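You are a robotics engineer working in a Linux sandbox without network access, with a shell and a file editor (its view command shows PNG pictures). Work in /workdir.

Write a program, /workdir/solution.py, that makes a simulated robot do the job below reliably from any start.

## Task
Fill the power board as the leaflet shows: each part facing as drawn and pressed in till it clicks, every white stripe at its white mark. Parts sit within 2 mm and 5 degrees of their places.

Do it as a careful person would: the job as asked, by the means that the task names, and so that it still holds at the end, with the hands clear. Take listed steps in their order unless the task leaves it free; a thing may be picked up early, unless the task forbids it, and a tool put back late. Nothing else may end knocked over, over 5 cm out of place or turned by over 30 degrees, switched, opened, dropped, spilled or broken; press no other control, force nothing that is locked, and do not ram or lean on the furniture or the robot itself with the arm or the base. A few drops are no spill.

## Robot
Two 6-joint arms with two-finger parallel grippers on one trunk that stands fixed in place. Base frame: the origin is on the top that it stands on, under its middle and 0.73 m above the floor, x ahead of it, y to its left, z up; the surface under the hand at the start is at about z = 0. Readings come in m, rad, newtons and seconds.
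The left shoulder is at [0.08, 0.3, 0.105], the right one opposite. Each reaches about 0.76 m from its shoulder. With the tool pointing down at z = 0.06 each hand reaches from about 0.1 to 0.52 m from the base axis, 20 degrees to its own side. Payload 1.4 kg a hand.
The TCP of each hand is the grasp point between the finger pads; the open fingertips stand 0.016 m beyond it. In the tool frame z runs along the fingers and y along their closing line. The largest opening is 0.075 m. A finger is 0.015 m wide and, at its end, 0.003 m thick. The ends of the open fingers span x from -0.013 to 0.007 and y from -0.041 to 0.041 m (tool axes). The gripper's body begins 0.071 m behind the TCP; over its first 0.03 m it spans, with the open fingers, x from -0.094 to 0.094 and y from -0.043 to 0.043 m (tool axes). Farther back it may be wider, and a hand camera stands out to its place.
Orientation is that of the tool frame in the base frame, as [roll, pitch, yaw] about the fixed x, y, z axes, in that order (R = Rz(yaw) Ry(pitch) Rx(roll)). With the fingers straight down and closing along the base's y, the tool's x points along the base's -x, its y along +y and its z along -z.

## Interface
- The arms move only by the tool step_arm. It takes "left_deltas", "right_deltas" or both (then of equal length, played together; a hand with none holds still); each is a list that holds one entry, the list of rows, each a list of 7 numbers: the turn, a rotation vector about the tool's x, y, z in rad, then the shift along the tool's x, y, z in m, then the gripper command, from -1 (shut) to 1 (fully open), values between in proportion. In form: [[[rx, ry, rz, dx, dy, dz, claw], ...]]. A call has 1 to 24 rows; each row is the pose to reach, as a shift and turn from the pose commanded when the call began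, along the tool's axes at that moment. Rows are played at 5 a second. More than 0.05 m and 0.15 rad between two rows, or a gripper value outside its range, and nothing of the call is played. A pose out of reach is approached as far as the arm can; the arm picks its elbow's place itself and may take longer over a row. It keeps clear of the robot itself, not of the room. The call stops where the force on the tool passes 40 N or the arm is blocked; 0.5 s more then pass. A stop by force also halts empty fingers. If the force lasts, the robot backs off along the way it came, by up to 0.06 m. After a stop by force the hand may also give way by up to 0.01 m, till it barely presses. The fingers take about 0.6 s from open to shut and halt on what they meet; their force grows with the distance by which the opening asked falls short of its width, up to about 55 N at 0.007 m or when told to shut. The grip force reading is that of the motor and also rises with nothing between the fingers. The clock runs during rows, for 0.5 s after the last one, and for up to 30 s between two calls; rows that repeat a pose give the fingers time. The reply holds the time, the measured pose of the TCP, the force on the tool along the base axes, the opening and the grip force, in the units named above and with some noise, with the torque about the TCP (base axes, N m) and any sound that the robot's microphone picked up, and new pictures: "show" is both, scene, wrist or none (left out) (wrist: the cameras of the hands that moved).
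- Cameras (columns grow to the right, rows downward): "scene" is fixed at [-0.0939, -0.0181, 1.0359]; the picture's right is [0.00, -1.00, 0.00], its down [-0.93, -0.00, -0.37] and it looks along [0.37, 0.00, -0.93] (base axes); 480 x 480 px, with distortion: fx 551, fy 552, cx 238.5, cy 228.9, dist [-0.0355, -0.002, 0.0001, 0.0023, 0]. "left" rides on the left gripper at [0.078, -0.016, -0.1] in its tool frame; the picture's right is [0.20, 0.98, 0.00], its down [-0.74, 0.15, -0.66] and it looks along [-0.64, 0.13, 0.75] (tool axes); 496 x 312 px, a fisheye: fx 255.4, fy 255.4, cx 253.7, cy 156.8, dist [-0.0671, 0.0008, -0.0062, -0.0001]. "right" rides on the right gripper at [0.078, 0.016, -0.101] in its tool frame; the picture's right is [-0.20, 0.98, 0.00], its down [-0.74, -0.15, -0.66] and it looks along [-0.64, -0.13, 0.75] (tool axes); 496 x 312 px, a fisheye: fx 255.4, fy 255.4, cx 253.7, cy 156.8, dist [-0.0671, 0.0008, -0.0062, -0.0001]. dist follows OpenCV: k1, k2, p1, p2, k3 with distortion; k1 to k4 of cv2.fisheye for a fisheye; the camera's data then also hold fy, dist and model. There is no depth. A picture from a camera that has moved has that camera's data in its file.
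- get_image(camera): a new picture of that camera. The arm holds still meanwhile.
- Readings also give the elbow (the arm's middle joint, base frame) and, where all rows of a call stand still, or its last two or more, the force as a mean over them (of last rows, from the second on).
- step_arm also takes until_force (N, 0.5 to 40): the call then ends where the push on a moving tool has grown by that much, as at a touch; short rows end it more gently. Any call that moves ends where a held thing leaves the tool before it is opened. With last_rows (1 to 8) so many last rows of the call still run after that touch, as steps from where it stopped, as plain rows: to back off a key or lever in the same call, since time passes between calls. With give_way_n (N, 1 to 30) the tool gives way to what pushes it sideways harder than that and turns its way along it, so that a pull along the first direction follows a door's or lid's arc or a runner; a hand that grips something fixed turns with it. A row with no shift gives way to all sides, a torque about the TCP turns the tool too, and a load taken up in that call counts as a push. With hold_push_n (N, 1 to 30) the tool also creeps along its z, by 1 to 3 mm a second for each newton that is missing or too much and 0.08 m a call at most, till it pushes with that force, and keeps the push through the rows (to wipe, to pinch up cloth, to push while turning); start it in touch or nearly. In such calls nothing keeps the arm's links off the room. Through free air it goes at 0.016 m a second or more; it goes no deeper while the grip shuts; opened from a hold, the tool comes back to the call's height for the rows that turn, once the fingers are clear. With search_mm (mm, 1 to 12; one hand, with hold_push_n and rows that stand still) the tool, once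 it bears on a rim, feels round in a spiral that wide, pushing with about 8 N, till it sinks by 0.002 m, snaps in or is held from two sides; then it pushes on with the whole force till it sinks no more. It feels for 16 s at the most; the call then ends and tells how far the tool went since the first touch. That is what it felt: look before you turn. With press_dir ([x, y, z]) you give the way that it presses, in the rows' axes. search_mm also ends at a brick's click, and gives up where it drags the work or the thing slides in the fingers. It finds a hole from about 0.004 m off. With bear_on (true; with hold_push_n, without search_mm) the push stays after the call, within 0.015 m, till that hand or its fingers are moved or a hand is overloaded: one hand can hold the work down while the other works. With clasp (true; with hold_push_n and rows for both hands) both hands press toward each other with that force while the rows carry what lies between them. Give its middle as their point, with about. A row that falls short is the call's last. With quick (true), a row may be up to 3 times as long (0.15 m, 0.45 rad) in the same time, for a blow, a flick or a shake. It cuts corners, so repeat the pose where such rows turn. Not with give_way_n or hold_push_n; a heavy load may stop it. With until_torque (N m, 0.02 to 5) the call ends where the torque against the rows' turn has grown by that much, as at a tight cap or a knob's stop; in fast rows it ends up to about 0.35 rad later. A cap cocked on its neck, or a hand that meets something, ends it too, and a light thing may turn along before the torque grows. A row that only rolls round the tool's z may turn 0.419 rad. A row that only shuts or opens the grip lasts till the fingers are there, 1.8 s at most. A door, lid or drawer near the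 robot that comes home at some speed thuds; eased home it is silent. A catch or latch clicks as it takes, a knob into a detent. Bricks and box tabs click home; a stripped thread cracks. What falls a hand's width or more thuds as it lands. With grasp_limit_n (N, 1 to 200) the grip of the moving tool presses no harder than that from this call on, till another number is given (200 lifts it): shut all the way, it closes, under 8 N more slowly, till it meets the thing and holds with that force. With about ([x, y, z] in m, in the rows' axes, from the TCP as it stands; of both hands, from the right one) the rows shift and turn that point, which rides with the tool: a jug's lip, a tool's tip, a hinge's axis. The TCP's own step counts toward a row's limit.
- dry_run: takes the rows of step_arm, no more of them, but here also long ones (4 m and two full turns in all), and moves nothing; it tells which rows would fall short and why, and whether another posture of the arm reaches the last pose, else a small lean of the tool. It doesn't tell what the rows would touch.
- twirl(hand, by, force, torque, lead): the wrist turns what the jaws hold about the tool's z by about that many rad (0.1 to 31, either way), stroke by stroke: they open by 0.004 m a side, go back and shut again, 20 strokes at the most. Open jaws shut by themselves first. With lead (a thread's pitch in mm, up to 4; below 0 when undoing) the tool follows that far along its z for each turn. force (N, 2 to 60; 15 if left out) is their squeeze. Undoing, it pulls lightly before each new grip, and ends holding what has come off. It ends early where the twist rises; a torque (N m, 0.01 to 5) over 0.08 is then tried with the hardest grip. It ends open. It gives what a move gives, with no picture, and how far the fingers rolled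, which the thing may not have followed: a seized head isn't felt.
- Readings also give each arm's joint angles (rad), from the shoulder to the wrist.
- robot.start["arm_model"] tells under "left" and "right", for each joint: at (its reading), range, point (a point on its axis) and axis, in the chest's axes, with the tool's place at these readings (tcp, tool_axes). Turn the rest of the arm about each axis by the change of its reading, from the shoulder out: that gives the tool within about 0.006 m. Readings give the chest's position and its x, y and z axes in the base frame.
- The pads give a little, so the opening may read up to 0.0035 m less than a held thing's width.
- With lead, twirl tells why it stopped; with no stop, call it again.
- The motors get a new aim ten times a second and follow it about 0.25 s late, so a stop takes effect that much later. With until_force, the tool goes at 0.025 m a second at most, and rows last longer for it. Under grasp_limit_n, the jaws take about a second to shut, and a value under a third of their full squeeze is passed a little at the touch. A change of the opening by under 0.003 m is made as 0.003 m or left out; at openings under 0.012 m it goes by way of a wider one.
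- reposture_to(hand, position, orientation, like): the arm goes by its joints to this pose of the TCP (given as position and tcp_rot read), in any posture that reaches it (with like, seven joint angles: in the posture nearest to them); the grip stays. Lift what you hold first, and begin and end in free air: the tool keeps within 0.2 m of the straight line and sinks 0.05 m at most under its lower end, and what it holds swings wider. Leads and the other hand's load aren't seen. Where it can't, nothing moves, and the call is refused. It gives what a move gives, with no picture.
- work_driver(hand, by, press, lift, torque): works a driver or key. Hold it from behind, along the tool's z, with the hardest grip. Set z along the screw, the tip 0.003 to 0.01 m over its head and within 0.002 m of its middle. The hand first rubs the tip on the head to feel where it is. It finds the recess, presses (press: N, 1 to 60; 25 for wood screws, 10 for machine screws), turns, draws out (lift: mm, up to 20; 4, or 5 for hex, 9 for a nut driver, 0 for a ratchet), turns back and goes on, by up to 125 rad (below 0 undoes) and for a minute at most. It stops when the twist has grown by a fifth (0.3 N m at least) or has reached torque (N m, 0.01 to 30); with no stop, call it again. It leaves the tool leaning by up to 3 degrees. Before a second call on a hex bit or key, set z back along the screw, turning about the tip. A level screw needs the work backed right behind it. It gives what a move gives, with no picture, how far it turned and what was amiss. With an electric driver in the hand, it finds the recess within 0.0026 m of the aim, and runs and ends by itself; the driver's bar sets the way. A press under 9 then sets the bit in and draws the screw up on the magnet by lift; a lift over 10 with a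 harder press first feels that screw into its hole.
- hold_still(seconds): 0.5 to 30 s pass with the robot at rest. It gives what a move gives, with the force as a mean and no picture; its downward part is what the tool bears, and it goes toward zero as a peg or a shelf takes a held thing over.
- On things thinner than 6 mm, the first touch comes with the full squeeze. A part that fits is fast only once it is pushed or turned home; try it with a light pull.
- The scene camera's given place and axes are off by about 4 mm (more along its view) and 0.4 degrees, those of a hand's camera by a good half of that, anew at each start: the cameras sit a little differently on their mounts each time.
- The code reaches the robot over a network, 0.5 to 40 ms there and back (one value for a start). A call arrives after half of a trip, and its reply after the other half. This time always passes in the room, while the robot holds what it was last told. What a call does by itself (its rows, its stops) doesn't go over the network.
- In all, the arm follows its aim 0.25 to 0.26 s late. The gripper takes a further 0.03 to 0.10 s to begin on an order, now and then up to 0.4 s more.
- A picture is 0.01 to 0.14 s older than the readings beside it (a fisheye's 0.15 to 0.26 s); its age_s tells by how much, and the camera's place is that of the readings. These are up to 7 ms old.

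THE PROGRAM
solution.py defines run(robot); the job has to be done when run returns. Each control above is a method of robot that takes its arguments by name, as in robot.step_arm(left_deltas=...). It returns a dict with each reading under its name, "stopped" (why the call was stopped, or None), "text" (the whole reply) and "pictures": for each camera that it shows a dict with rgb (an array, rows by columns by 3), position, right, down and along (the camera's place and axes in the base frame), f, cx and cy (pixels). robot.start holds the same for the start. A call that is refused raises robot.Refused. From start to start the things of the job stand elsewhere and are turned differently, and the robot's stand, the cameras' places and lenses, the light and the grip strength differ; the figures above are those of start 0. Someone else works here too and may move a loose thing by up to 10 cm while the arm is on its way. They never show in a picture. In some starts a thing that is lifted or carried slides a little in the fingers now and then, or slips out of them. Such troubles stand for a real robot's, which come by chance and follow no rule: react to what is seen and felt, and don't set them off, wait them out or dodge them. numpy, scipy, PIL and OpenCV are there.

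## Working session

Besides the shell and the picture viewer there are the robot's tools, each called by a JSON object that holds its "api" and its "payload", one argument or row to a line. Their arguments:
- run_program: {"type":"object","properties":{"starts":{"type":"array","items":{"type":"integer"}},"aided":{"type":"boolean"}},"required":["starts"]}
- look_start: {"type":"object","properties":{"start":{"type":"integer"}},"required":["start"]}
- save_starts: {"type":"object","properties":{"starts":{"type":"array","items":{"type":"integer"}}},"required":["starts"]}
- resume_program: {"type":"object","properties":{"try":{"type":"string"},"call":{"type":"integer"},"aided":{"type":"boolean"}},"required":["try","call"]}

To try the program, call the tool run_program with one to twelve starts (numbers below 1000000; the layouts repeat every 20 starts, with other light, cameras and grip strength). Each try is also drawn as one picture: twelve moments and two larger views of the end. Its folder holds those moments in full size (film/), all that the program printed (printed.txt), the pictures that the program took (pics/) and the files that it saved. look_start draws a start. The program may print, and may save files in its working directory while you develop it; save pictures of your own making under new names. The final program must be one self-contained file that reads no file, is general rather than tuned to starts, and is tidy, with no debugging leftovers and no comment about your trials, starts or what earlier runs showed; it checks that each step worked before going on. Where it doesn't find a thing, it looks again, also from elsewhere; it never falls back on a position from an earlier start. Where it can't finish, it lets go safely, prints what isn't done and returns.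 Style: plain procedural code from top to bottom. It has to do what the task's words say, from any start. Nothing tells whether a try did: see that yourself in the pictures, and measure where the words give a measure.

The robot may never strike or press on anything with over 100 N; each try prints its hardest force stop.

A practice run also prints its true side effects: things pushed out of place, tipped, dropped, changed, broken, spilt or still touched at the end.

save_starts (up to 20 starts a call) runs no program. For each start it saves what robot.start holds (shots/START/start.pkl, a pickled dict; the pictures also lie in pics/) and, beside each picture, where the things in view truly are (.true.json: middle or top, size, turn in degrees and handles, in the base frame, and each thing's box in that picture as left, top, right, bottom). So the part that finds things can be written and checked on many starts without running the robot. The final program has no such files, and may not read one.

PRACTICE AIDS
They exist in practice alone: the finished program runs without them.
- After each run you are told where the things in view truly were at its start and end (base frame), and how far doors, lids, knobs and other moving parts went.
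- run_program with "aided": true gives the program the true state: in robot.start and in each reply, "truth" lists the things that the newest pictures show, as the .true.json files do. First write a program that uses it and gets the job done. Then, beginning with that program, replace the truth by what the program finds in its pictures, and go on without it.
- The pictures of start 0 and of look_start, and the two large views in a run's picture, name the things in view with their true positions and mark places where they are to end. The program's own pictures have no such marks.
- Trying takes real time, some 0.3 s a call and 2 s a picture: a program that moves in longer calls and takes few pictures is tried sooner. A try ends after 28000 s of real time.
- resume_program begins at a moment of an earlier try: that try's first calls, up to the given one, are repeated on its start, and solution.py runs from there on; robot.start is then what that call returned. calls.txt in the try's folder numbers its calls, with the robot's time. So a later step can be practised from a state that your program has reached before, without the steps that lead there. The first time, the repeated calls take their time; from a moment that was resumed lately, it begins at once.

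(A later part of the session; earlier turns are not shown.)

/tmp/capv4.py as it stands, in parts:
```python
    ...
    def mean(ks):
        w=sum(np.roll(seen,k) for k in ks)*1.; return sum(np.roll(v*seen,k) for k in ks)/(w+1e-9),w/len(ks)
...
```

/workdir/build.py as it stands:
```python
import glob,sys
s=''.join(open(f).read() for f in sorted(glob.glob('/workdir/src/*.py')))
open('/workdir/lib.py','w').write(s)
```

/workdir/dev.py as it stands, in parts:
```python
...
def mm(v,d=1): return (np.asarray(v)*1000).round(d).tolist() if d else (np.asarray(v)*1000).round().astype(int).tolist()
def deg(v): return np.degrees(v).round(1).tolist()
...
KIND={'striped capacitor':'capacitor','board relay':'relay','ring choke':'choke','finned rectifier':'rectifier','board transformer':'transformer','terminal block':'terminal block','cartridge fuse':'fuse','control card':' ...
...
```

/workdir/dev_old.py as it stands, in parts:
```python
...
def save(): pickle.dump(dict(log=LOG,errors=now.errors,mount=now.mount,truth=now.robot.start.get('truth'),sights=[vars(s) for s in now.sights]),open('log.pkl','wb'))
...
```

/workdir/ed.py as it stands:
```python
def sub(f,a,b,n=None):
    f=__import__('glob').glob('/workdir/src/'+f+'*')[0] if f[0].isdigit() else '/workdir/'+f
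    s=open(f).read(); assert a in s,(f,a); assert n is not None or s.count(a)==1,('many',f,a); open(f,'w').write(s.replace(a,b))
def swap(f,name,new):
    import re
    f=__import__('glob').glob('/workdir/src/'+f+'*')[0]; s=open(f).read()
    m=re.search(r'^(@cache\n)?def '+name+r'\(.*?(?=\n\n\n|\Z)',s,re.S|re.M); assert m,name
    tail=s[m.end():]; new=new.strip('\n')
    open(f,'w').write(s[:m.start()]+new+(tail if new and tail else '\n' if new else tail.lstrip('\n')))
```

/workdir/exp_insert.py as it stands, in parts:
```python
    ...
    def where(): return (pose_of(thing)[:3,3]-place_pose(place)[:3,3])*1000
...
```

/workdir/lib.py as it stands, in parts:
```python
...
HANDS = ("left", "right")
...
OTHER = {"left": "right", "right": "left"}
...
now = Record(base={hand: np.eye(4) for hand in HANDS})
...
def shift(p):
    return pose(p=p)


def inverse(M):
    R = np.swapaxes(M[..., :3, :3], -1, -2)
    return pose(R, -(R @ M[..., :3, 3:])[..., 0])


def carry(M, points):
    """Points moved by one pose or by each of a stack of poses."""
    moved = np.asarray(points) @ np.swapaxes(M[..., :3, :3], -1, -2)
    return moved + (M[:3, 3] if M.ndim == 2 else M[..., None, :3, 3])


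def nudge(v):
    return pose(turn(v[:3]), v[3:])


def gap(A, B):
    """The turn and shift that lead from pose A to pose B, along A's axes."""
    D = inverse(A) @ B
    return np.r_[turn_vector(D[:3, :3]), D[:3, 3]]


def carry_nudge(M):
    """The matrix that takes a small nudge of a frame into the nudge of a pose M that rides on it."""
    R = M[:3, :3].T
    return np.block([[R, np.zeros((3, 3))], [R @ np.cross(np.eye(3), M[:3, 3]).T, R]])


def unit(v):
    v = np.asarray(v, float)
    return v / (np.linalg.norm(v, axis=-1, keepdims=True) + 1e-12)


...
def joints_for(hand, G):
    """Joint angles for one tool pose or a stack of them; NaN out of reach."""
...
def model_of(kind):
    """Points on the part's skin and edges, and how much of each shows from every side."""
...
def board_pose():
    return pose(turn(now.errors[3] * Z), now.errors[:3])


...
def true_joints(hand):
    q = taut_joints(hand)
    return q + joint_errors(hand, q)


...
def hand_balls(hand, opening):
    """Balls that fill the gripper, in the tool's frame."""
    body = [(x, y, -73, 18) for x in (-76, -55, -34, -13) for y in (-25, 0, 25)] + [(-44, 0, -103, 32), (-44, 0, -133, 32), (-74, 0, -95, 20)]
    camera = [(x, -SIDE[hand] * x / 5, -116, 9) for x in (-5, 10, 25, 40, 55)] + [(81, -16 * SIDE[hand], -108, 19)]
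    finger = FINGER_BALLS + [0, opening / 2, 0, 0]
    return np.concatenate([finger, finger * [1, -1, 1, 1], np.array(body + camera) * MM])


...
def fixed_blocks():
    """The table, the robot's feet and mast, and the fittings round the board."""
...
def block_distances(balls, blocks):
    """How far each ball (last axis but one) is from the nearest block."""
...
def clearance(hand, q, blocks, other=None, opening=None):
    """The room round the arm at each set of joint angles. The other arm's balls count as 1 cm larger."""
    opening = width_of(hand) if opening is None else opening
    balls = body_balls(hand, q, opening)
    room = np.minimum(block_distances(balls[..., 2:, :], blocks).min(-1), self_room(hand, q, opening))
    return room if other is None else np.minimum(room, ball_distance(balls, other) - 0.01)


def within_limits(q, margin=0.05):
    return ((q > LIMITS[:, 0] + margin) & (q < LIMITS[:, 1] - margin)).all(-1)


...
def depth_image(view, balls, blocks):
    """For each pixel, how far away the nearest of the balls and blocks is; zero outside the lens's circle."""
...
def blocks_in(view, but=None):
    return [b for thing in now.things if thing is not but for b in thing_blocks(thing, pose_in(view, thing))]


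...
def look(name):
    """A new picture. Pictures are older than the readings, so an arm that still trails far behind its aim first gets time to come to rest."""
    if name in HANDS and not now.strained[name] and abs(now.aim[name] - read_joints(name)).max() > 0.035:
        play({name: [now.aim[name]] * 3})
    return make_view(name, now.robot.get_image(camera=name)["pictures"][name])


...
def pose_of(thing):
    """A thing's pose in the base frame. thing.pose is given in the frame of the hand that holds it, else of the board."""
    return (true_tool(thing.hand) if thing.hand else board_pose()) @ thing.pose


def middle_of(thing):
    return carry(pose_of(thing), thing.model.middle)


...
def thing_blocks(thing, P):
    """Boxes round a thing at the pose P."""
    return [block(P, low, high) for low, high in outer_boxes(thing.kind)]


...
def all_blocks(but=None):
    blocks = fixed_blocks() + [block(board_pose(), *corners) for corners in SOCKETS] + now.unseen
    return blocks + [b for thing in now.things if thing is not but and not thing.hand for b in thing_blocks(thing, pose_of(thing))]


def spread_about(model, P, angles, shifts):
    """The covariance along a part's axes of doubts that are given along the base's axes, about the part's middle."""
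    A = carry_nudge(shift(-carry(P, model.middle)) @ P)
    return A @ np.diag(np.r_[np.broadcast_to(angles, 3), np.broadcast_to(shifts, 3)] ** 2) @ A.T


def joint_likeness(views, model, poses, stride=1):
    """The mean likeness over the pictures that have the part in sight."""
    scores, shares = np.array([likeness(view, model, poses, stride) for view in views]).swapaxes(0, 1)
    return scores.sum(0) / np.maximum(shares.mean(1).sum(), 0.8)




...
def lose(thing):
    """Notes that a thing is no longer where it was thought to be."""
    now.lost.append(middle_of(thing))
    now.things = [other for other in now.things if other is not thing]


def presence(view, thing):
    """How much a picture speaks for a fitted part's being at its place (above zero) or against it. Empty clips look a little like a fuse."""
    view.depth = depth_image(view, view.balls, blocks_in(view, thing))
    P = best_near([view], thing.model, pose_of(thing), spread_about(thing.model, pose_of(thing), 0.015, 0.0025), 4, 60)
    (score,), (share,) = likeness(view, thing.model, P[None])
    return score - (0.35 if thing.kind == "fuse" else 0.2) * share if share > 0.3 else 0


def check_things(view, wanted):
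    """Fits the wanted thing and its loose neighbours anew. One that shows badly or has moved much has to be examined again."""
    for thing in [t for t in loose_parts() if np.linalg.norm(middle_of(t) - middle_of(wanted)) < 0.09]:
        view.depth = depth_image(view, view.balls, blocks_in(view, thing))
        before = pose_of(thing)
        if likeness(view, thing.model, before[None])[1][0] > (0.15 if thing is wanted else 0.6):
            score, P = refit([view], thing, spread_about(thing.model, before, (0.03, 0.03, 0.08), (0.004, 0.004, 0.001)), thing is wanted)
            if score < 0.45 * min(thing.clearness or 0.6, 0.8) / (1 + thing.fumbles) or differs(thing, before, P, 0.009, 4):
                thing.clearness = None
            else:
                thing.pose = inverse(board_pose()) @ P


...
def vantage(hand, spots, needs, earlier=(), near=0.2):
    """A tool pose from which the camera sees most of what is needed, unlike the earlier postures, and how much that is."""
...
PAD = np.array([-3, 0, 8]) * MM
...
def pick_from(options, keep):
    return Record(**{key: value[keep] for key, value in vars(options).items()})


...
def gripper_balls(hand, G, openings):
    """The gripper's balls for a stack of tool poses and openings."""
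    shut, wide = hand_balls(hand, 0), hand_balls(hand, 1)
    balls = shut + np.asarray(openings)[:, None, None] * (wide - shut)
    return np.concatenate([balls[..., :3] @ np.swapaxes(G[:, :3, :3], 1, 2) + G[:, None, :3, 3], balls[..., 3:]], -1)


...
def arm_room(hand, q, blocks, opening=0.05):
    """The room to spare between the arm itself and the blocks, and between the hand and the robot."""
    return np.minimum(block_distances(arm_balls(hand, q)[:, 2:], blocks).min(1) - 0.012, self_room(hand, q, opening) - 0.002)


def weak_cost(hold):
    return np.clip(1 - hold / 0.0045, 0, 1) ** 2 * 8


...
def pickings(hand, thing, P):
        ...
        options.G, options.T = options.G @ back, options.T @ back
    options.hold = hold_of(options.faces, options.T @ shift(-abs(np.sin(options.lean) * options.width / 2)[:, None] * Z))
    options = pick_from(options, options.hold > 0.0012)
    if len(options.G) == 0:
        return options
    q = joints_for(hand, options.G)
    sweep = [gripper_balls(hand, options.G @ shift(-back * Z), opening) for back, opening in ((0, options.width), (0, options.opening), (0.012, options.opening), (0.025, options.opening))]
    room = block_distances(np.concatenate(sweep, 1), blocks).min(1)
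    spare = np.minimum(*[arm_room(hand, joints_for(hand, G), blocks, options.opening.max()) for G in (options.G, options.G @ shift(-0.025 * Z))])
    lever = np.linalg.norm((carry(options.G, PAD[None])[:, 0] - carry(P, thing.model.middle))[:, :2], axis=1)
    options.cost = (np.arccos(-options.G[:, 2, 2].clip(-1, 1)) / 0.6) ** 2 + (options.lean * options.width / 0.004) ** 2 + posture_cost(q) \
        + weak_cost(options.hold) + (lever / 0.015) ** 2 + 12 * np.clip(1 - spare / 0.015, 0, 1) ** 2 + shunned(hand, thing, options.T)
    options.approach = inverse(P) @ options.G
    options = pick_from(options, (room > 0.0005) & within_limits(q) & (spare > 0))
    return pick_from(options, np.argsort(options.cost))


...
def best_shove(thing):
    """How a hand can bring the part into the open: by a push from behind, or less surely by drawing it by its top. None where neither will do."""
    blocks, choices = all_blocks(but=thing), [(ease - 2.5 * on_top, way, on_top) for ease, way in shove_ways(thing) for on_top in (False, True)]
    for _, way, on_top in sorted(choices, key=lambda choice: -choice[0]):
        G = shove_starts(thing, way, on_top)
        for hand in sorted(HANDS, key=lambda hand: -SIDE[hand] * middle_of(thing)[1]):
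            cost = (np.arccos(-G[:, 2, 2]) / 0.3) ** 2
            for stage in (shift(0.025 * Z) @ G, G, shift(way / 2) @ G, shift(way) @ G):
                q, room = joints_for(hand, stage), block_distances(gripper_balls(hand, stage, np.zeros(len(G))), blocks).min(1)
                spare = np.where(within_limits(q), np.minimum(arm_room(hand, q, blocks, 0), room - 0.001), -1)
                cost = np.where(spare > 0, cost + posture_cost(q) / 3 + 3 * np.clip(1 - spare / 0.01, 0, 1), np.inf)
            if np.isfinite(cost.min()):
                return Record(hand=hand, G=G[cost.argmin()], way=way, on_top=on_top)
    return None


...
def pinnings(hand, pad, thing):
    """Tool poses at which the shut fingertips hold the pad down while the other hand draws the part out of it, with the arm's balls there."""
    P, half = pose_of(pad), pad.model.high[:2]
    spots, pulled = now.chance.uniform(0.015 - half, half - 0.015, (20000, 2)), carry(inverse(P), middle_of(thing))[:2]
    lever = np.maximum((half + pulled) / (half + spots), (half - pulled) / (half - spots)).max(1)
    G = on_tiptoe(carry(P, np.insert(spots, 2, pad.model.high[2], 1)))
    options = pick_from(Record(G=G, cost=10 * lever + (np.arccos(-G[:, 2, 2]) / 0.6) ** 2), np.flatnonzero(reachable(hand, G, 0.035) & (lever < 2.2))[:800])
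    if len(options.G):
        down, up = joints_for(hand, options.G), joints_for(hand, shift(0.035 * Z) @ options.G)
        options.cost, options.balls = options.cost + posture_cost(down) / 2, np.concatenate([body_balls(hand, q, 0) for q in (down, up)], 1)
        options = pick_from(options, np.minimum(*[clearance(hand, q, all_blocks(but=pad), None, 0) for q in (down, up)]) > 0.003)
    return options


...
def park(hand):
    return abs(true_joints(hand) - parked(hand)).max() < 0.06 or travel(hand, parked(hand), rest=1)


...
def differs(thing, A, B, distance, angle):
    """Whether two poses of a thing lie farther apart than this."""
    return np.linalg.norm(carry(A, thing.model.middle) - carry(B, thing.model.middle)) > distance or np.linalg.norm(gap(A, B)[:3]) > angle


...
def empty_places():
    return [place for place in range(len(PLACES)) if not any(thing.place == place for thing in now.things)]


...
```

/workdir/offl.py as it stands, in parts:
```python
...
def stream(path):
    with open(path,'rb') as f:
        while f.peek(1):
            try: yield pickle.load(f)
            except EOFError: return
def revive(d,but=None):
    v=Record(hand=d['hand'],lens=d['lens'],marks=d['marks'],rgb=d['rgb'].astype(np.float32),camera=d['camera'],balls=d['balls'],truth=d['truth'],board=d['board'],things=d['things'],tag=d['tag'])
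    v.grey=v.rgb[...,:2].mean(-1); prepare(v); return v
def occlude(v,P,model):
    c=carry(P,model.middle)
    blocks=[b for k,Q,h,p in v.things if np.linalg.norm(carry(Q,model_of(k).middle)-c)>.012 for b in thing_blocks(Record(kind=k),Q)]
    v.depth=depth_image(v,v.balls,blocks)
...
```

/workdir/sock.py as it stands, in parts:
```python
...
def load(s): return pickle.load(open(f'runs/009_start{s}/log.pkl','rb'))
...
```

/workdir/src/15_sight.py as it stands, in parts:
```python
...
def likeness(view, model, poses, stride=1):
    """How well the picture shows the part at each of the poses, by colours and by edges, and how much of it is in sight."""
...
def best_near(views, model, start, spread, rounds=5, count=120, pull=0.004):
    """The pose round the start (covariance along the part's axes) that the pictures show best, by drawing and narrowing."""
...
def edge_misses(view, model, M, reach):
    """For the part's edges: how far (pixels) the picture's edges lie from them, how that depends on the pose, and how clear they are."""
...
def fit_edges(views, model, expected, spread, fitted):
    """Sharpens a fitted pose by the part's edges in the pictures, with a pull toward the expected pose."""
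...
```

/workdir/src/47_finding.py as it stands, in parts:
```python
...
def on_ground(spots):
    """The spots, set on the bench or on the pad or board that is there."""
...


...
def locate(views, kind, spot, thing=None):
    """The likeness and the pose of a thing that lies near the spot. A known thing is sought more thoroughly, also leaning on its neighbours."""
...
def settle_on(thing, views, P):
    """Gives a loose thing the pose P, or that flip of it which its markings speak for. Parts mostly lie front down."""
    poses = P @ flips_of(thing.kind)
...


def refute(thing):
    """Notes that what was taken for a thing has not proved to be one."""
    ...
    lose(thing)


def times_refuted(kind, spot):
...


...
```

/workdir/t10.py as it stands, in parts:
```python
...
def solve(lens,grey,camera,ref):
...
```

```bash
cd /workdir; cat > /tmp/e2.py <<'EOF'
from ed import *
sub('50','''def weak_cost(hold):''','''def back_room(hand, G, openings):
    """The room to spare between the fitted parts and the back of the gripper, whose place is less sure than that of its fingertips."""
    back = np.linalg.norm(hand_balls(hand, 0)[:, :3] - PAD, axis=1) > 0.04
    fitted = [b for thing in now.things if thing.place is not None for b in thing_blocks(thing, pose_of(thing))]
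    return block_distances(gripper_balls(hand, G, openings)[:, back], fitted).min(1) - 0.012


def weak_cost(hold):''')
sub('50','''    spare = np.minimum(*[arm_room(hand, joints_for(hand, G), blocks, options.opening.max()) for G in (options.G, options.G @ shift(-0.025 * Z))])
''','''    spare = np.minimum(*[np.minimum(arm_room(hand, joints_for(hand, G), blocks, options.opening.max()), back_room(hand, G, options.opening))
                         for G in (options.G, options.G @ shift(-0.025 * Z))])
''')
sub('50','''                q, room = joints_for(hand, stage), block_distances(gripper_balls(hand, stage, np.zeros(len(G))), blocks).min(1)
                spare = np.where(within_limits(q), np.minimum(arm_room(hand, q, blocks, 0), room - 0.001), -1)
''','''                q, room = joints_for(hand, stage), block_distances(gripper_balls(hand, stage, np.zeros(len(G))), blocks).min(1)
                spare = np.where(within_limits(q), np.minimum.reduce([arm_room(hand, q, blocks, 0), back_room(hand, stage, np.zeros(len(G))), room - 0.001]), -1)
''')
sub('50','''        options = pick_from(options, np.minimum(*[clearance(hand, q, all_blocks(but=pad), None, 0) for q in (down, up)]) > 0.003)
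''','''        room = np.minimum(*[clearance(hand, q, all_blocks(but=pad), None, 0) for q in (down, up)])
        options = pick_from(options, (room > 0.003) & (back_room(hand, options.G, np.zeros(len(room))) > 0))
''')
EOF
PYTHONPATH=. python /tmp/e2.py; python build.py; sed -n '/^def fit_edges/,/^def /p' src/15_sight.py; cat > /tmp/k4.py <<'EOF'
from offl import *
import glob,collections,itertools
now.chance=np.random.default_rng(0)
R=collections.defaultdict(list)
def measure(views,md,P0):
    sp=spread_about(md,P0,0.03,0.0025)
    P=fit_edges(views,md,P0,sp,best_near(views,md,P0,sp,4,80))
    s=joint_likeness(views,md,np.array([P0,P]))
    return carry(P,md.middle)-carry(P0,md.middle),s
for d in sorted(glob.glob('runs/039_start*')):
    V=[v for v in stream(d+'/views.pkl') if 'check_board' in v['tag']]
    print(d,len(V),[v['marks'] for v in V])
    last=V[-1]; V=[revive(v) for v in V if v['marks']>=10]
    for k,P0,h,p in last['things']:
        if p is None: continue
        md=model_of(k); views=[]
        for v in V:
            v.camera0=getattr(v,'camera0',v.camera)
            occlude(v,P0,md)
            if likeness(v,md,P0[None])[1][0]>0.5 and likeness(v,md,P0[None])[0][0]>0.15: views.append(v)
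        if not views: print('  ',p,k,'unseen'); continue
        o,s=measure(views,md,P0); R[k].append((len(views),o,s))
for k,L in R.items():
    print(k); 
    for n,o,s in sorted(L,key=lambda x:-np.linalg.norm(x[1]))[:5]: print('   ',n,mm(o),s.round(2))
EOF
time PYTHONPATH=.:$PYTHONPATH python /tmp/k4.py
```

```text
def fit_edges(views, model, expected, spread, fitted):
    """Sharpens a fitted pose by the part's edges in the pictures, with a pull toward the expected pose."""
    trust = np.linalg.inv(spread)
    for reach in (3, 3, 2, 2, 1.5):
        miss, J, clear = map(np.concatenate, zip(*[edge_misses(view, model, inverse(view.camera) @ fitted, reach) for view in views]))
        step = np.zeros(6)
        for _ in range(3):
            weight = clear / (1 + ((miss - J @ step) / (0.45 * reach)) ** 2) ** 2 / 0.8 ** 2
            step = np.linalg.solve(J.T * weight @ J + trust, J.T * weight @ miss + trust @ gap(fitted, expected))
        fitted = fitted @ nudge(step)
    return fitted
runs/039_start160 10 [4, 4, 0, 3, 0, 2, 1, 5, 3, 2]
   3 relay unseen
   4 terminal block unseen
   7 control card unseen
   5 choke unseen
   11 capacitor unseen
   10 capacitor unseen
   6 transformer unseen
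   8 rectifier unseen
   1 fuse unseen
   0 fuse unseen
   2 relay unseen
   9 capacitor unseen
runs/039_start161 9 [7, 4, 7, 5, 3, 7, 2, 4, 2]
   3 relay unseen
   2 relay unseen
   4 terminal block unseen
   7 control card unseen
   5 choke unseen
   11 capacitor unseen
   9 capacitor unseen
   6 transformer unseen
   1 fuse unseen
   0 fuse unseen
   10 capacitor unseen
runs/039_start163 10 [5, 3, 2, 1, 2, 2, 4, 2, 3, 4]
   2 relay unseen
   3 relay unseen
   4 terminal block unseen
   7 control card unseen
   5 choke unseen
   9 capacitor unseen
   11 capacitor unseen
   6 transformer unseen
   1 fuse unseen
   0 fuse unseen
   10 capacitor unseen
   8 rectifier unseen
runs/039_start165 10 [3, 4, 2, 4, 1, 3, 0, 2, 4, 4]
   3 relay unseen
   2 relay unseen
   4 terminal block unseen
   7 control card unseen
   5 choke unseen
   10 capacitor unseen
   11 capacitor unseen
   6 transformer unseen
   8 rectifier unseen
   0 fuse unseen
   1 fuse unseen
   9 capacitor unseen
runs/039_start166 9 [4, 3, 2, 3, 1, 5, 1, 1, 3]
   3 relay unseen
   2 relay unseen
   4 terminal block unseen
   7 control card unseen
   5 choke unseen
   11 capacitor unseen
   9 capacitor unseen
   10 capacitor unseen
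   8 rectifier unseen
   1 fuse unseen
   0 fuse unseen
   6 transformer unseen
runs/039_start167 10 [5, 4, 5, 4, 2, 2, 1, 3, 1, 0]
   2 relay unseen
   3 relay unseen
   4 terminal block unseen
   5 choke unseen
   10 capacitor unseen
   11 capacitor unseen
   9 capacitor unseen
   6 transformer unseen
   8 rectifier unseen
   0 fuse unseen
   1 fuse unseen
   7 control card unseen
runs/039_start169 10 [4, 2, 2, 2, 2, 3, 3, 2, 6, 4]
   2 relay unseen
   4 terminal block unseen
   7 control card unseen
   5 choke unseen
   11 capacitor unseen
   10 capacitor unseen
   9 capacitor unseen
   6 transformer unseen
   8 rectifier unseen
   1 fuse unseen
   0 fuse unseen
   3 relay unseen
runs/039_start174 2 [3, 2]
   3 relay unseen
   2 relay unseen
   4 terminal block unseen
   7 control card unseen
   9 capacitor unseen
   11 capacitor unseen
   10 capacitor unseen
   6 transformer unseen
   8 rectifier unseen
   0 fuse unseen
   1 fuse unseen
   5 choke unseen
real	0m2.109s
user	0m1.950s
sys	0m0.264s
```

```bash
cd /workdir; sed -n '/^def edge_misses/,/^def /p' src/15_sight.py; cat > /tmp/k4.py <<'EOF'
from offl import *
import glob,collections,itertools,sys
now.chance=np.random.default_rng(0)
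R=collections.defaultdict(list)
def measure(views,md,P0):
    sp=spread_about(md,P0,0.03,0.0025)
    P=fit_edges(views,md,P0,sp,best_near(views,md,P0,sp,4,60))
    s=joint_likeness(views,md,np.array([P0,P]))
    return carry(P,md.middle)-carry(P0,md.middle),s
def align(v,parts):
    B=v.board; trust=np.diag([0.015]*3+[0.003]*3)**2; trust=np.linalg.inv(trust); c0=v.camera; depths={}
    for p,md,P in parts: occlude(v,P,md); depths[p]=v.depth
    total=np.zeros(6)
    for reach in (4,3,3,2,1.5):
        rows=[]
        for p,md,P in parts:
            v.depth=depths[p]
            miss,J,clear=edge_misses(v,md,inverse(v.camera)@P,reach); rows.append((miss,J@carry_nudge(inverse(B)@P),clear))
        miss,J,clear=map(np.concatenate,zip(*rows)); step=np.zeros(6)
        for _ in range(3):
            w=clear/(1+((miss-J@step)/(0.45*reach))**2)**2/0.8**2
            step=np.linalg.solve(J.T*w@J+trust,J.T*w@miss-trust@total)
        total+=step; v.camera=B@inverse(nudge(step))@inverse(B)@v.camera
    return total,depths
OUT=[]
for d in sorted(glob.glob('runs/039_start*'))[int(sys.argv[1])::2]:
    V=[v for v in stream(d+'/views.pkl') if 'check_board' in v['tag']][-4:]
    last=V[-1]; V=[revive(v) for v in V]
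    for i,v in enumerate(V):
        parts=[(p,model_of(k),P) for k,P,h,p in v.things if p is not None and any(KIND.get(t['name'])==k and np.linalg.norm(np.array(t['centre'])-carry(P,model_of(k).middle))<.012 for t in v.truth)]
        total,depths=align(v,parts); row=[]
        for p,md,P in sorted(parts,key=lambda x:x[0]):
            v.depth=depths[p]; (s,),(sh,)=likeness(v,md,P[None])
            if sh<.5: continue
            o,ss=measure([v],md,P); ray=unit(carry(P,md.middle)-v.camera[:3,3]); lat=np.linalg.norm(np.cross(o,ray))
            dv=unit(now.chance.normal(size=3)*[1,1,0])*.0025+.003*Z; P2=shift(-dv)@P; o2,ss2=measure([v],md,P2)
            OUT.append((p,sh,lat,o@ray,*ss,np.linalg.norm(np.cross(o2,ray)),*ss2,np.linalg.norm(np.cross(dv,ray))))
            row.append(f"{p}:{lat*1000:.1f}")
        print(d[-3:],i,v.marks,deg(total[:3]),mm(total[3:]),*row,flush=True)
np.save(f'/tmp/k4_{sys.argv[1]}.npy',OUT)
EOF
time (PYTHONPATH=.:$PYTHONPATH python /tmp/k4.py 0 > /tmp/o0 & PYTHONPATH=.:$PYTHONPATH python /tmp/k4.py 1 > /tmp/o1; wait); cat /tmp/o0 /tmp/o1
```

```text
def edge_misses(view, model, M, reach):
    """For the part's edges: how far (pixels) the picture's edges lie from them, how that depends on the pose, and how clear they are."""
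    shown = showing_edges(model, inverse(M)[:3, 3])
    points, along = model.edge[shown], model.along[shown]
    pixels, seen = in_sight(view, carry(M, points))
    by_point = pixel_jacobian(view.lens, carry(M, points)) @ M[:3, :3]
    across = unit((by_point @ along[..., None])[..., 0])[:, ::-1] * [1, -1]
    steps = np.arange(-reach - 1, reach + 1.1, 0.5)
    spots = pixels[:, None, None] + steps[:, None, None] * across[:, None, None] + np.array([-1, 0, 1])[:, None] * (across[:, ::-1] * [1, -1])[:, None, None]
    strip = sample(view.rgb, spots, cv2.INTER_CUBIC).mean(2)
    slope = np.linalg.norm(strip[:, 2:] - strip[:, :-2], axis=-1) / (strip.mean((1, 2))[:, None] + 30)
    tops = (slope[:, 1:-1] >= slope[:, 2:]) & (slope[:, 1:-1] > slope[:, :-2])
    k, n = (tops * np.sqrt(slope[:, 1:-1]) * np.exp(-(steps[2:-2] / reach) ** 2)).argmax(1) + 1, np.arange(len(points))
    miss = steps[k + 1] + 0.5 * np.clip(peak(slope[n, k - 1], slope[n, k], slope[n, k + 1]), -1, 1)
    clear = tops[n, k - 1] * np.clip(slope[n, k] / 0.15 - 0.2, 0, 1) * seen
    return miss, np.einsum("na,nai->ni", across, by_point @ motion_jacobian(points)), clear


def fit_edges(views, model, expected, spread, fitted):
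160 0 1 [0.4, -0.3, 0.0] [-0.7, 0.3, -0.7] 2:0.9 3:1.0 5:0.7 6:0.1 10:0.4 11:0.1
160 1 5 [-0.0, -0.0, -0.1] [0.1, 0.3, -0.2] 0:0.4 1:0.6 2:0.6 4:0.3 5:0.2 6:0.5 7:0.3 8:0.0 10:0.5 11:0.4
160 2 3 [-0.1, -0.5, -0.1] [-0.6, -0.8, -1.1] 0:0.5 1:0.4 2:1.0 3:0.6 5:0.1 6:0.3 7:0.4 8:0.3 9:0.3 10:0.6 11:0.1
160 3 2 [0.2, -0.2, 0.1] [0.6, 0.9, -0.9] 0:0.4 2:0.3 3:0.3 4:0.1 5:0.3 6:0.2 7:1.4 8:0.1 9:0.4 10:0.8 11:0.2
163 0 4 [-0.2, -0.5, 0.0] [0.1, -0.2, -0.3] 0:0.3 1:0.4 2:0.1 3:0.7 5:0.4 6:0.4 7:1.3 11:0.1
163 1 2 [0.0, 0.0, 0.1] [0.1, -0.1, 0.1] 1:0.3 4:0.3 5:0.3 6:0.3 7:0.5 10:0.5 11:0.2
163 2 3 [-0.5, -0.7, -0.0] [0.9, -1.0, -1.2] 0:0.3 1:0.3 2:0.6 3:0.5 4:1.2 5:0.4 6:0.0 7:0.6 8:0.5 10:0.1 11:0.2
163 3 4 [-0.2, -0.1, -0.2] [0.5, -0.1, -0.7] 0:0.3 1:0.0 3:0.7 4:0.6 5:1.4 6:0.2 7:0.8 8:0.2 9:0.2 10:0.1
166 0 5 [-0.1, -1.0, -0.0] [-0.0, 0.1, -0.5] 1:0.3 2:0.8 3:1.0 4:0.2 5:0.4 9:0.1 11:0.3
166 1 1 [0.0, 0.1, 0.0] [0.2, -0.7, -0.8] 0:0.5 1:0.9 2:0.4 3:0.6 5:1.0 9:0.4 10:0.4 11:0.8
166 2 1 [-0.3, -0.2, -0.1] [0.4, -0.7, -0.0] 0:0.3 1:0.6 2:0.3 3:0.2 4:0.4 5:0.6 7:0.8 9:0.3 10:0.2
166 3 3 [-0.2, -0.4, -0.0] [0.2, -0.6, -0.4] 0:0.6 1:0.3 2:0.7 3:1.1 4:0.2 5:1.1 6:0.1 8:0.5 9:0.2 10:0.1
169 0 3 [0.2, -0.3, -0.2] [-1.0, -0.5, -0.6] 0:0.0 1:0.5 2:1.2 5:0.2 6:0.2 7:0.6 8:0.9 9:0.3 10:0.2 11:0.3
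169 1 2 [-0.1, -0.5, -0.1] [0.2, 0.0, 0.6] 0:0.3 1:0.2 2:0.4 4:0.4 5:0.8 6:0.2 9:0.2
169 2 6 [0.2, -0.0, 0.1] [-0.1, 0.1, 0.6] 0:0.2 1:0.3 2:1.5 3:0.7 5:0.4 6:0.4 7:0.3 8:0.2 9:0.1 10:0.3 11:0.3
169 3 4 [-0.2, 0.2, -0.2] [0.2, -0.1, 0.4] 0:0.1 1:0.8 4:0.3 5:0.6 7:0.7 8:0.1 10:0.2 11:0.2
161 0 7 [-0.4, -0.1, 0.2] [-0.1, -0.1, 0.7] 0:0.3 1:0.5 2:0.5 3:1.2 5:0.8 6:0.2 9:0.1 11:0.1
161 1 2 [-0.1, -0.3, 0.0] [0.2, 0.1, 0.1] 0:0.4 2:0.7 3:0.4 4:0.6 5:0.9 6:0.1 7:0.5 9:0.2 11:0.3
161 2 4 [-0.6, -0.1, 0.2] [-0.3, -0.3, 0.5] 0:0.2 1:0.9 2:0.5 4:1.1 5:0.4 6:0.2 7:1.2 9:0.5 11:0.2
161 3 2 [0.0, 0.0, 0.1] [0.4, -0.1, 0.2] 0:0.4 1:0.5 2:0.1 3:0.7 4:0.7 5:0.6 6:0.1 7:0.7 9:0.4 10:0.6 11:0.7
165 0 0 [-0.2, 0.7, -0.0] [-0.1, 0.0, 0.3] 2:0.6 3:0.6 5:1.8 6:0.3 10:0.3 11:0.2
165 1 2 [-0.2, 0.3, 0.0] [-0.3, -0.3, -0.1] 0:0.2 1:0.1 2:3.9 3:1.0 4:0.3 5:0.8 6:0.1 10:0.3
165 2 4 [-0.2, -0.2, -0.1] [0.1, -0.1, -0.2] 0:0.3 1:0.3 2:1.2 3:1.7 4:0.8 5:0.4 7:0.7 8:0.2 9:0.4 10:0.3 11:0.4
165 3 4 [0.1, -0.4, 0.0] [0.5, -0.3, -0.5] 0:0.2 1:0.1 2:0.8 3:0.9 4:0.2 5:0.9 6:0.4 7:1.0 8:0.5 9:0.5 10:0.3
167 0 1 [0.0, -0.1, 0.1] [0.2, 0.5, 0.2] 0:0.5 1:0.1 2:0.1 3:0.6 4:0.6 5:1.1 6:0.2 8:0.3
167 1 3 [0.2, -0.5, 0.1] [0.6, 1.2, -0.3] 0:0.3 1:0.1 2:0.3 4:0.3 5:0.2 6:0.3 8:0.2 9:0.4 10:0.3 11:0.2
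167 2 1 [-0.1, 0.0, 0.1] [-0.0, 0.3, -0.4] 0:0.0 1:0.5 2:0.3 4:0.7 5:0.1 6:0.1 7:0.6 8:0.3 9:0.1 10:0.1 11:0.4
167 3 0 [0.3, -0.5, 0.2] [1.4, 1.0, -0.0] 0:0.6 1:0.2 2:0.4 3:0.1 5:0.4 6:0.1 9:0.3 10:0.1 11:0.3
174 0 3 [-0.3, 0.5, 0.0] [-0.2, -0.0, -0.6] 2:0.3 3:0.2 4:0.7 6:0.3 7:2.1 8:0.5 9:0.7 10:0.9 11:0.3
174 1 2 [0.0, -0.4, -0.0] [0.8, -0.2, -0.1] 0:0.4 1:0.1 2:0.2 3:0.9 4:0.4 6:0.2 8:0.4 9:0.3 11:0.4
real	0m14.594s
user	0m26.942s
sys	0m0.522s
```

```bash
cd /workdir; cat > /tmp/k5.py <<'EOF'
from offl import *
import glob,collections,itertools,sys
now.chance=np.random.default_rng(0)
def measure(views,md,P0):
    sp=spread_about(md,P0,0.03,0.0025)
    P=fit_edges(views,md,P0,sp,best_near(views,md,P0,sp,4,60))
    s=joint_likeness(views,md,np.array([P0,P]))
    return carry(P,md.middle)-carry(P0,md.middle),s,np.linalg.norm(gap(P0,P)[:3])
OUT=[]
for d in sorted(glob.glob('runs/039_start*'))[int(sys.argv[1])::2]:
    V=[v for v in stream(d+'/views.pkl') if 'check_board' in v['tag']]
    V=[revive(v) for v in V]
    for v in V: v.parts={p:(model_of(k),P) for k,P,h,p in v.things if p is not None and any(KIND.get(t['name'])==k and np.linalg.norm(np.array(t['centre'])-carry(P,model_of(k).middle))<.012 for t in v.truth)}
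    for p,(md,P) in V[-1].parts.items():
        views=[]
        for v in V:
            if p in v.parts:
                occlude(v,P,md)
                if likeness(v,md,P[None])[1][0]>.5: views.append(v)
        for n in (1,2,3,4):
            for rep in range(2 if len(views)>n else 1):
                if len(views)<n: continue
                some=[views[k] for k in now.chance.permutation(len(views))[:n]]
                o,s,a=measure(some,md,P)
                dv=unit(now.chance.normal(size=3)*[1,1,0])*.002+.003*Z; o2,s2,a2=measure(some,md,shift(-dv)@P)
                OUT.append((p,n,*o,*s,a,*o2,*s2,a2))
np.save(f'/tmp/k5_{sys.argv[1]}.npy',OUT)
EOF
time (PYTHONPATH=.:$PYTHONPATH python /tmp/k5.py 0 > /tmp/o0 & PYTHONPATH=.:$PYTHONPATH python /tmp/k5.py 1 > /tmp/o1; wait); python - <<'EOF'
import numpy as np
np.set_printoptions(precision=2,suppress=True,linewidth=200)
A=np.r_[np.load('/tmp/k5_0.npy'),np.load('/tmp/k5_1.npy')]
for n in (1,2,3,4):
    a=A[A[:,1]==n]; d=np.linalg.norm(a[:,2:5],axis=1)*1000; g=a[:,6]-a[:,5]; d2=np.linalg.norm(a[:,8:11],axis=1)*1000; g2=a[:,12]-a[:,11]
    print(n,len(a),'seated d',np.percentile(d,[50,90,99,100]),'z',np.percentile(a[:,4]*1000,[1,50,99,100]),'gain',np.percentile(g,[50,90,99,100]),'| off d',np.percentile(d2,[2,10,50]),'z',np.percentile(a[:,10]*1000,[2,10,50]),'gain',np.percentile(g2,[2,10,50]))
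    for k in np.argsort(-d)[:4]: print('     ',int(a[k,0]),a[k,2:5]*1000,a[k,5:8])
for p in range(12):
    a=A[(A[:,0]==p)&(A[:,1]>=3)]; print(p,len(a),(a[:,2:5]*1000).mean(0),(a[:,2:5]*1000).std(0),'gain',(a[:,6]-a[:,5]).max().round(2),'off:',np.percentile(np.linalg.norm(a[:,8:11],axis=1)*1000,[0,50]),np.percentile(a[:,12]-a[:,11],[0,50]))
EOF
```

```text
1 180 seated d [1.23 2.23 3.97 4.59] z [-2.58 -0.31  2.47  2.7 ] gain [0.02 0.09 0.32 0.39] | off d [0.73 1.38 2.78] z [-1.02 -0.26  1.2 ] gain [-0.02  0.03  0.26]
      8 [-0.28 -4.58 -0.04] [0.64 0.59 0.02]
      8 [ 3.69 -0.23  2.01] [0.32 0.34 0.03]
      3 [-0.3 -2.9  2.6] [1.35 1.37 0.04]
      4 [-2.56  1.92 -1.75] [0.88 1.28 0.07]
2 162 seated d [0.96 2.1  4.22 4.38] z [-2.92  0.06  3.    3.56] gain [0.01 0.07 0.14 0.22] | off d [2.02 2.56 3.56] z [-0.5   1.12  2.91] gain [0.03 0.1  0.27]
      5 [ 0.05 -1.01 -4.26] [0.9  0.92 0.03]
      11 [-2.98 -0.64  3.03] [0.45 0.48 0.03]
      7 [-2.74  1.76  2.6 ] [0.65 0.71 0.04]
      6 [-0.92 -1.34  3.56] [0.96 0.97 0.04]
3 151 seated d [0.75 1.86 3.2  4.58] z [-3.11  0.07  1.92  2.23] gain [0.01 0.06 0.11 0.13] | off d [1.53 2.58 3.61] z [-0.17  1.42  2.96] gain [0.02 0.1  0.26]
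      8 [ 1.01 -2.97 -3.34] [0.66 0.69 0.02]
      6 [ 0.42 -0.12 -3.28] [0.91 0.92 0.02]
      2 [ 0.19 -1.   -2.91] [1.32 1.37 0.05]
      5 [ 0.73  0.13 -2.94] [0.97 1.04 0.03]
4 148 seated d [0.73 1.84 2.7  3.69] z [-2.07  0.01  1.8   3.66] gain [0.01 0.06 0.1  0.11] | off d [2.27 2.88 3.61] z [1.29 1.86 2.93] gain [0.04 0.12 0.28]
      7 [-0.41 -0.03  3.66] [0.83 0.88 0.04]
      11 [ 1.23 -1.38 -2.14] [0.52 0.58 0.02]
      6 [ 0.64 -0.51 -2.43] [0.93 0.93 0.02]
      2 [-0.78 -1.72  1.71] [1.36 1.32 0.05]
0 28 [0.07 0.07 0.51] [0.19 0.48 0.63] gain 0.07 off: [3.11 3.9 ] [0.1  0.34]
1 28 [ 0.05 -0.05  0.18] [0.22 0.49 0.54] gain 0.08 off: [2.13 3.73] [0.19 0.37]
2 28 [-0.31 -0.65 -0.08] [0.44 0.72 1.07] gain 0.13 off: [1.33 3.71] [0.06 0.26]
3 24 [-0.14 -0.59  0.27] [0.56 0.65 0.74] gain 0.11 off: [2.16 3.88] [0.1  0.32]
4 28 [-0.17  0.31 -0.22] [0.52 0.5  0.55] gain 0.07 off: [1.6  3.34] [-0.08  0.32]
5 28 [-0.03 -0.07 -1.04] [0.33 0.26 0.74] gain 0.07 off: [1.83 2.81] [0.03 0.16]
6 24 [ 0.09 -0.07 -0.48] [0.32 0.39 1.03] gain 0.04 off: [1.12 3.48] [0.05 0.2 ]
7 23 [ 0.17 -0.22  0.52] [0.57 0.51 1.15] gain 0.07 off: [0.73 3.89] [0.02 0.26]
8 17 [-0.15 -0.11 -0.19] [0.39 0.8  0.9 ] gain 0.03 off: [2.04 3.51] [0.05 0.18]
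9 19 [-0.15  0.1   0.15] [0.49 0.37 0.59] gain 0.05 off: [2.98 3.58] [0.09 0.28]
10 24 [-0.04 -0.12 -0.03] [0.38 0.37 0.61] gain 0.06 off: [1.94 3.66] [0.02 0.26]
11 28 [ 0.12 -0.06  0.04] [0.39 0.39 0.56] gain 0.06 off: [2.58 3.73] [0.09 0.28]
real	0m42.530s
user	1m16.571s
sys	0m0.631s
```

```bash
cd /workdir; cat > /tmp/e3.py <<'EOF'
from ed import *
swap('47','examine','''def close_ups(thing, count):
    """Up to so many pictures of a thing from near by and from different sides."""
    spot, earlier, views = middle_of(thing), [], []
    for hand in [HANDS[int(spot[1] < 0)]] * (count + 2) + [HANDS[int(spot[1] >= 0)]] * 2:
        G = vantage(hand, spot[None], np.ones(1), earlier, 0.14)[0] if len(views) < count else None
        if G is not None and reach(hand, G):
            earlier.append(true_joints(hand))
            view = look(hand)
            view.depth = depth_image(view, view.balls, fixed_blocks()[1:] + blocks_in(view, thing))
            views += [view] * int(likeness(view, thing.model, pose_of(thing)[None])[1][0] > 0.6)
    return views


def examine(thing):
    """Looks at a loose thing from two sides and fits it anew, or notes that it is not there."""
    spot, views, score = middle_of(thing), close_ups(thing, 2), 0
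    if views:
        score, P = locate(views, thing.kind, on_ground(spot[None])[0], thing)
    if score > max(0.45 - 0.05 * times_refuted(thing.kind, spot), 0.3):
        thing.clearness = score
        settle_on(thing, views, P)
    else:
        refute(thing)
''')
sub('45','''def check_things(view, wanted):''','''def off_place(views, thing):
    """How much better the pictures show a fitted part over 2 mm from its place than at it (else zero), and the pose that they show."""
    place, spread = pose_of(thing), spread_about(thing.model, pose_of(thing), 0.03, 0.0025)
    for view in views:
        view.depth = depth_image(view, view.balls, blocks_in(view, thing))
    views = [view for view in views if likeness(view, thing.model, place[None])[1][0] > 0.5]
    if not views:
        return 0, place
    P = fit_edges(views, thing.model, place, spread, best_near(views, thing.model, place, spread))
    return np.diff(joint_likeness(views, thing.model, np.array([place, P])))[0] * differs(thing, place, P, 0.0022, 0.15), P


def check_things(view, wanted):''')
swap('70','check_board','''def check_seat(thing, views):
    """Where the pictures hint that a fitted part has been knocked out of its seat, it looks closer. If they are right, the part counts as loose again."""
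    if off_place(views, thing)[0] > 0.07 and len(views := close_ups(thing, 3)) > 1:
        better, P = off_place(views, thing)
        if better > 0.15:
            thing.place, thing.pose, thing.clearness = None, inverse(board_pose()) @ P, 0.6


def check_board():
    """Looks at the fitted parts from one side after another till each has shown twice at its place. A picture counts against a part only where
    it bears out most of the others. A part that plainly isn't there is noted as lost. Tells whether the board is full."""
    fitted, earlier, views = [thing for thing in now.things if thing.place is not None], {hand: [] for hand in HANDS}, []
    spots, (evidence, sightings) = np.array([middle_of(thing) for thing in fitted]), np.zeros((2, len(fitted)))
    for hand in HANDS * 4:
        needs = 1.0 * ((evidence < 0.2) | (sightings < 2))
        G = vantage(hand, spots, needs, earlier[hand])[0] if needs.any() else None
        if G is not None and park(OTHER[hand]) and reach(hand, G):
            earlier[hand].append(true_joints(hand))
            views.append(look(hand))
            found = np.array([presence(views[-1], thing) for thing in fitted])
            evidence += found if (found > 0.15).sum() >= 2 * (found < 0).sum() else np.maximum(found, 0)
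            sightings += found > 0.15
    for thing, shown in zip(fitted, evidence):
        if shown < -0.3:
            lose(thing)
        else:
            check_seat(thing, views)
    return not empty_places()
''')
EOF
PYTHONPATH=. python /tmp/e3.py; python build.py; python /tmp/unused.py; cat drv.py; sed -n '/^def settle_on/,/^def /p;/^def locate/,/^def /p' src/47_finding.py; sed -n 80,140p dev.py | cut -c1-260
```

```text
['def draw_print():', 'PRINT, MARKS = draw_print(), print_marks()', '        print("A step was broken off:", trouble)', '        print("Not fitted:", ", ".join(PLACES[place][0] for place in empty_places()))', '        print("Every part has clicked into its place.")']
188
import sys; sys.path.insert(0,'/workdir')
from dev import *
SKIP={160:9,161:10,163:8,165:9,166:6,167:7,169:3}
def run(robot):
  try:
    begin(robot); STATE.B=true_board(robot.start['truth']); skip=SKIP.get(int(os.getcwd().split('start')[-1]))
    print(get_ready(),*STATE.log,now.reading['t'])
    def attempt(place):
        STATE.limit=now.reading['t']+400
        try: fill(place)
        except Overtime: pass
        for h in HANDS:
            if now.held[h]: put_down(h)
    for place in range(12):
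        if now.reading['t']>1900: break
        if place==skip: now.things.append(new_thing(PLACES[place][0],place_pose(place))); seated(now.things[-1],place); ghost=now.things[-1]; print('skipped',place)
        else: attempt(place)
    if skip is not None: now.things=[t for t in now.things if t.place is not None or t.kind not in GRIPS]
    if not check_board():
        for place in empty_places(): attempt(place)
        check_board()
    clear_away(); verdict(); way_stats()
  except Exception: print(traceback.format_exc()[-900:])
  usage()
def locate(views, kind, spot, thing=None):
    """The likeness and the pose of a thing that lies near the spot. A known thing is sought more thoroughly, also leaning on its neighbours."""
    step = max(0.12 * model_of(kind).size, 0.005) if kind in GRIPS else 0.015
    steps = np.arange(-3, 4) * 0.75 * step if thing else np.arange(-2, 3) * step if kind not in GRIPS or kind == "control card" else np.arange(-1, 2) * step
    starts = list(most_promising(views, kind, resting_poses(kind, spot + np.stack(grid(steps, steps, [0]), -1)), 16 if thing else 5))
    found = refined(views, kind, starts + ([pose_of(thing)] if thing else []), (0.003, 0.003, 0.12), (0.6 * step, 0.6 * step, 0.001), 4)
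    found += refined(views, kind, [P for _, P in found[:3 * (kind in GRIPS)]], (0.15, 0.15, 0.08), 0.003, 5, 0.02, 0.35)
    if kind == "rectifier":
        found += refined(views, kind, [found[0][1] @ shift(fins * FIN_PITCH * Y) for fins in (-1, 0, 1)], (0.003, 0.003, 0.03), 0.001, 3)
    if thing and len(leaning := leaning_poses(kind, spot, all_blocks(but=thing))):
        rough = refined(views, kind, most_promising(views, kind, leaning, 12), 0.25, 0.005, 6)
        found += refined(views, kind, [P for _, P in rough[:3]], 0.12, 0.003, 5, 0.12)
    return max(found, key=lambda pair: pair[0])


def best_views(views, kind, spot):
def settle_on(thing, views, P):
    """Gives a loose thing the pose P, or that flip of it which its markings speak for. Parts mostly lie front down."""
    poses = P @ flips_of(thing.kind)
    thing.odds = 2.0 * (poses[:, 2, 0] > 0.3) * (thing.kind != "capacitor") - 2000 * sunken(thing.model, poses)
    thing.pose = inverse(board_pose()) @ best_flip(views, thing, P)[1]


def refute(thing):
            STATE.log.append(letter+hand[0]+{True:'',False:'!',None:'?','slip':'SLIP'}[r]+(str(STATE.pecks) if STATE.pecks else '')); trace('=>',STATE.log[-1])
for n,l in (('pick','P'),('hand_over','H'),('insert','I'),('put_down','D'),('shove','G')): step(n,l)
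@wrap('pull_out')
def _(old,hand,pad): trace('PULL'); r=old(hand,pad); STATE.log.append('pull'+'!'*(not r)); return r
@wrap('peck')
def _(old,*a): STATE.pecks+=1; return old(*a)
@wrap('best_aim')
def _(old,*a): r=old(*a); trace(' aim',mm(r)); return r
@wrap('offset_from')
def _(old,place,view): r=old(place,view); trace(' landed' if 'seek' in callers(1) else ' pressed',mm(r),'tilt',mm(gap(place_pose(place),pose_in(view,now.held[view.hand]))[:2],0)); return r
@wrap('watch')
def _(old,hand,thing):
    t=time.process_time(); r=old(hand,thing); c=(true_tool(hand)@camera_mount(hand))[:3,3]-middle_of(thing); o=(true_tool(thing.hand)@camera_mount(thing.hand))[:3,3]-middle_of(thing)
    trace(' watch',r,mm(c,0),'angle',deg(np.arccos(unit(c)@unit(o))),f'cpu{time.process_time()-t:.1f}')
    if not r: STATE.log.append('nowatch')
    return r
def judge(thing):
    T=[t for t in STATE.known.values() if KIND.get(t['name'])==thing.kind]; P=pose_of(thing); F=board_pose()@inverse(STATE.B)
    if not T: return 9,9
    t=min(T,key=lambda t:np.linalg.norm(carry(F,np.array(t['centre']))-middle_of(thing))); d=np.linalg.norm((carry(F,np.array(t['centre']))-middle_of(thing))[:3 if thing.kind in GRIPS else 2]); Q=F@true_pose(t); k=thing.kind
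    S=likenesses(k) if k in GRIPS else pose(turns(2,np.array([0,np.pi])))
    return d,abs(min(np.linalg.norm(gap(Q@s,P)[:3]) for s in S) if k not in('fuse','capacitor') else np.arccos(min(abs(P[:3,1]@Q[:3,1]),1)) if k=='fuse' else np.arccos(P[2,2].clip(-1,1))-np.radians(t['tilt']))
@wrap('examine')
def _(old,thing):
    trace('EXAMINE',thing.kind,now.reading['t'],mm(middle_of(thing),0)); STATE.known={}; old(thing); d,a=judge(thing)
    s=f"E{thing.clearness or 0:.1f}"+(f"({d*1000:.0f}/{np.degrees(a):.0f})" if (d>.005 or a>.12) and d<1 else ''); STATE.log.append(s); trace('=>',s,mm(middle_of(thing),0),thing.odds[:4].round(1))
    dump('fits.pkl',dict(n=STATE.pic,kind=thing.kind,start=pose_of(thing),P=pose_of(thing),score=thing.clearness or 0,tag='examine')); trace(f'  fit#{FITS[0]} examine'); FITS[0]+=1
@wrap('search')
def _(old,*a,**k):
    trace('SEARCH',a,now.reading['t']); STATE.known={}; before=list(now.things); old(*a,**k); new=[t for t in now.things if not any(t is b for b in before)]
    s=f"S{a[0]}+{len(new)}"+''.join(f"({t.kind[:3]}{d*1000:.0f}/{np.degrees(an):.0f})" for t in new for d,an in [judge(t)] if d>.012)+''.join('-'+k[:3] for k in CUES if missing(k)); STATE.log.append(s); trace('=>',s)
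@wrap('press_on_top')
def _(old,*a): STATE.log.append('top'); trace(' TOP'); return old(*a)
@wrap('ease_off_stop')
def _(old,*a): STATE.log.append('ease'); trace(' EASE',mm(a[2]),a[3].round(1)); return old(*a)
@wrap('push_home')
def _(old,*a): STATE.log.append('home'); trace('HOME'); return old(*a)
@wrap('push')
def _(old,hand,point,force,twist=0,**k):
    c=now.clicks; r=old(hand,point,force,twist,**k)
    if now.clicks>c: STATE.log.append(f'{force:.0f}N'+'t'*(twist!=0))
    if r: STATE.log.append('blk')
    return r
@wrap('lose')
def _(old,thing): trace('LOSE',thing.kind); STATE.log.append('lose-'+thing.kind[:3]); old(thing)
@wrap('way_on')
def _(old,hand,thing,place,grasps,slack=0):
    w=old(hand,thing,place,grasps,slack); trace(' way',hand,len(grasps.T),w and f"{w.cost:.1f} {'direct' if w.take is None else 'over' if hasattr(w.take,'same') else 'twice'} w{w.grasp.width*1000:.0f} hold{w.grasp.hold*1000:.1f}"+(f" take w{w.take.width*1000:.
@wrap('fill')
def _(old,place):
    trace('FILL',place,PLACES[place][0]); STATE.log=[]; t=now.reading['t']; r=False
    try: r=old(place); return r
    finally: print(place,PLACES[place][0][:3],*STATE.log,f"{now.reading['t']-t:.0f}s",'' if r else 'FAILED',flush=True)
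@wrap('next_step')
def _(old,place):
    if now.reading['t']>STATE.limit: raise Overtime
    try: return old(place)
    except InterruptedError: raise
    except Exception: print(traceback.format_exc()[-500:]); raise
def verdict():
    """true state of each place, from the truth that goes with pictures of the board"""
```

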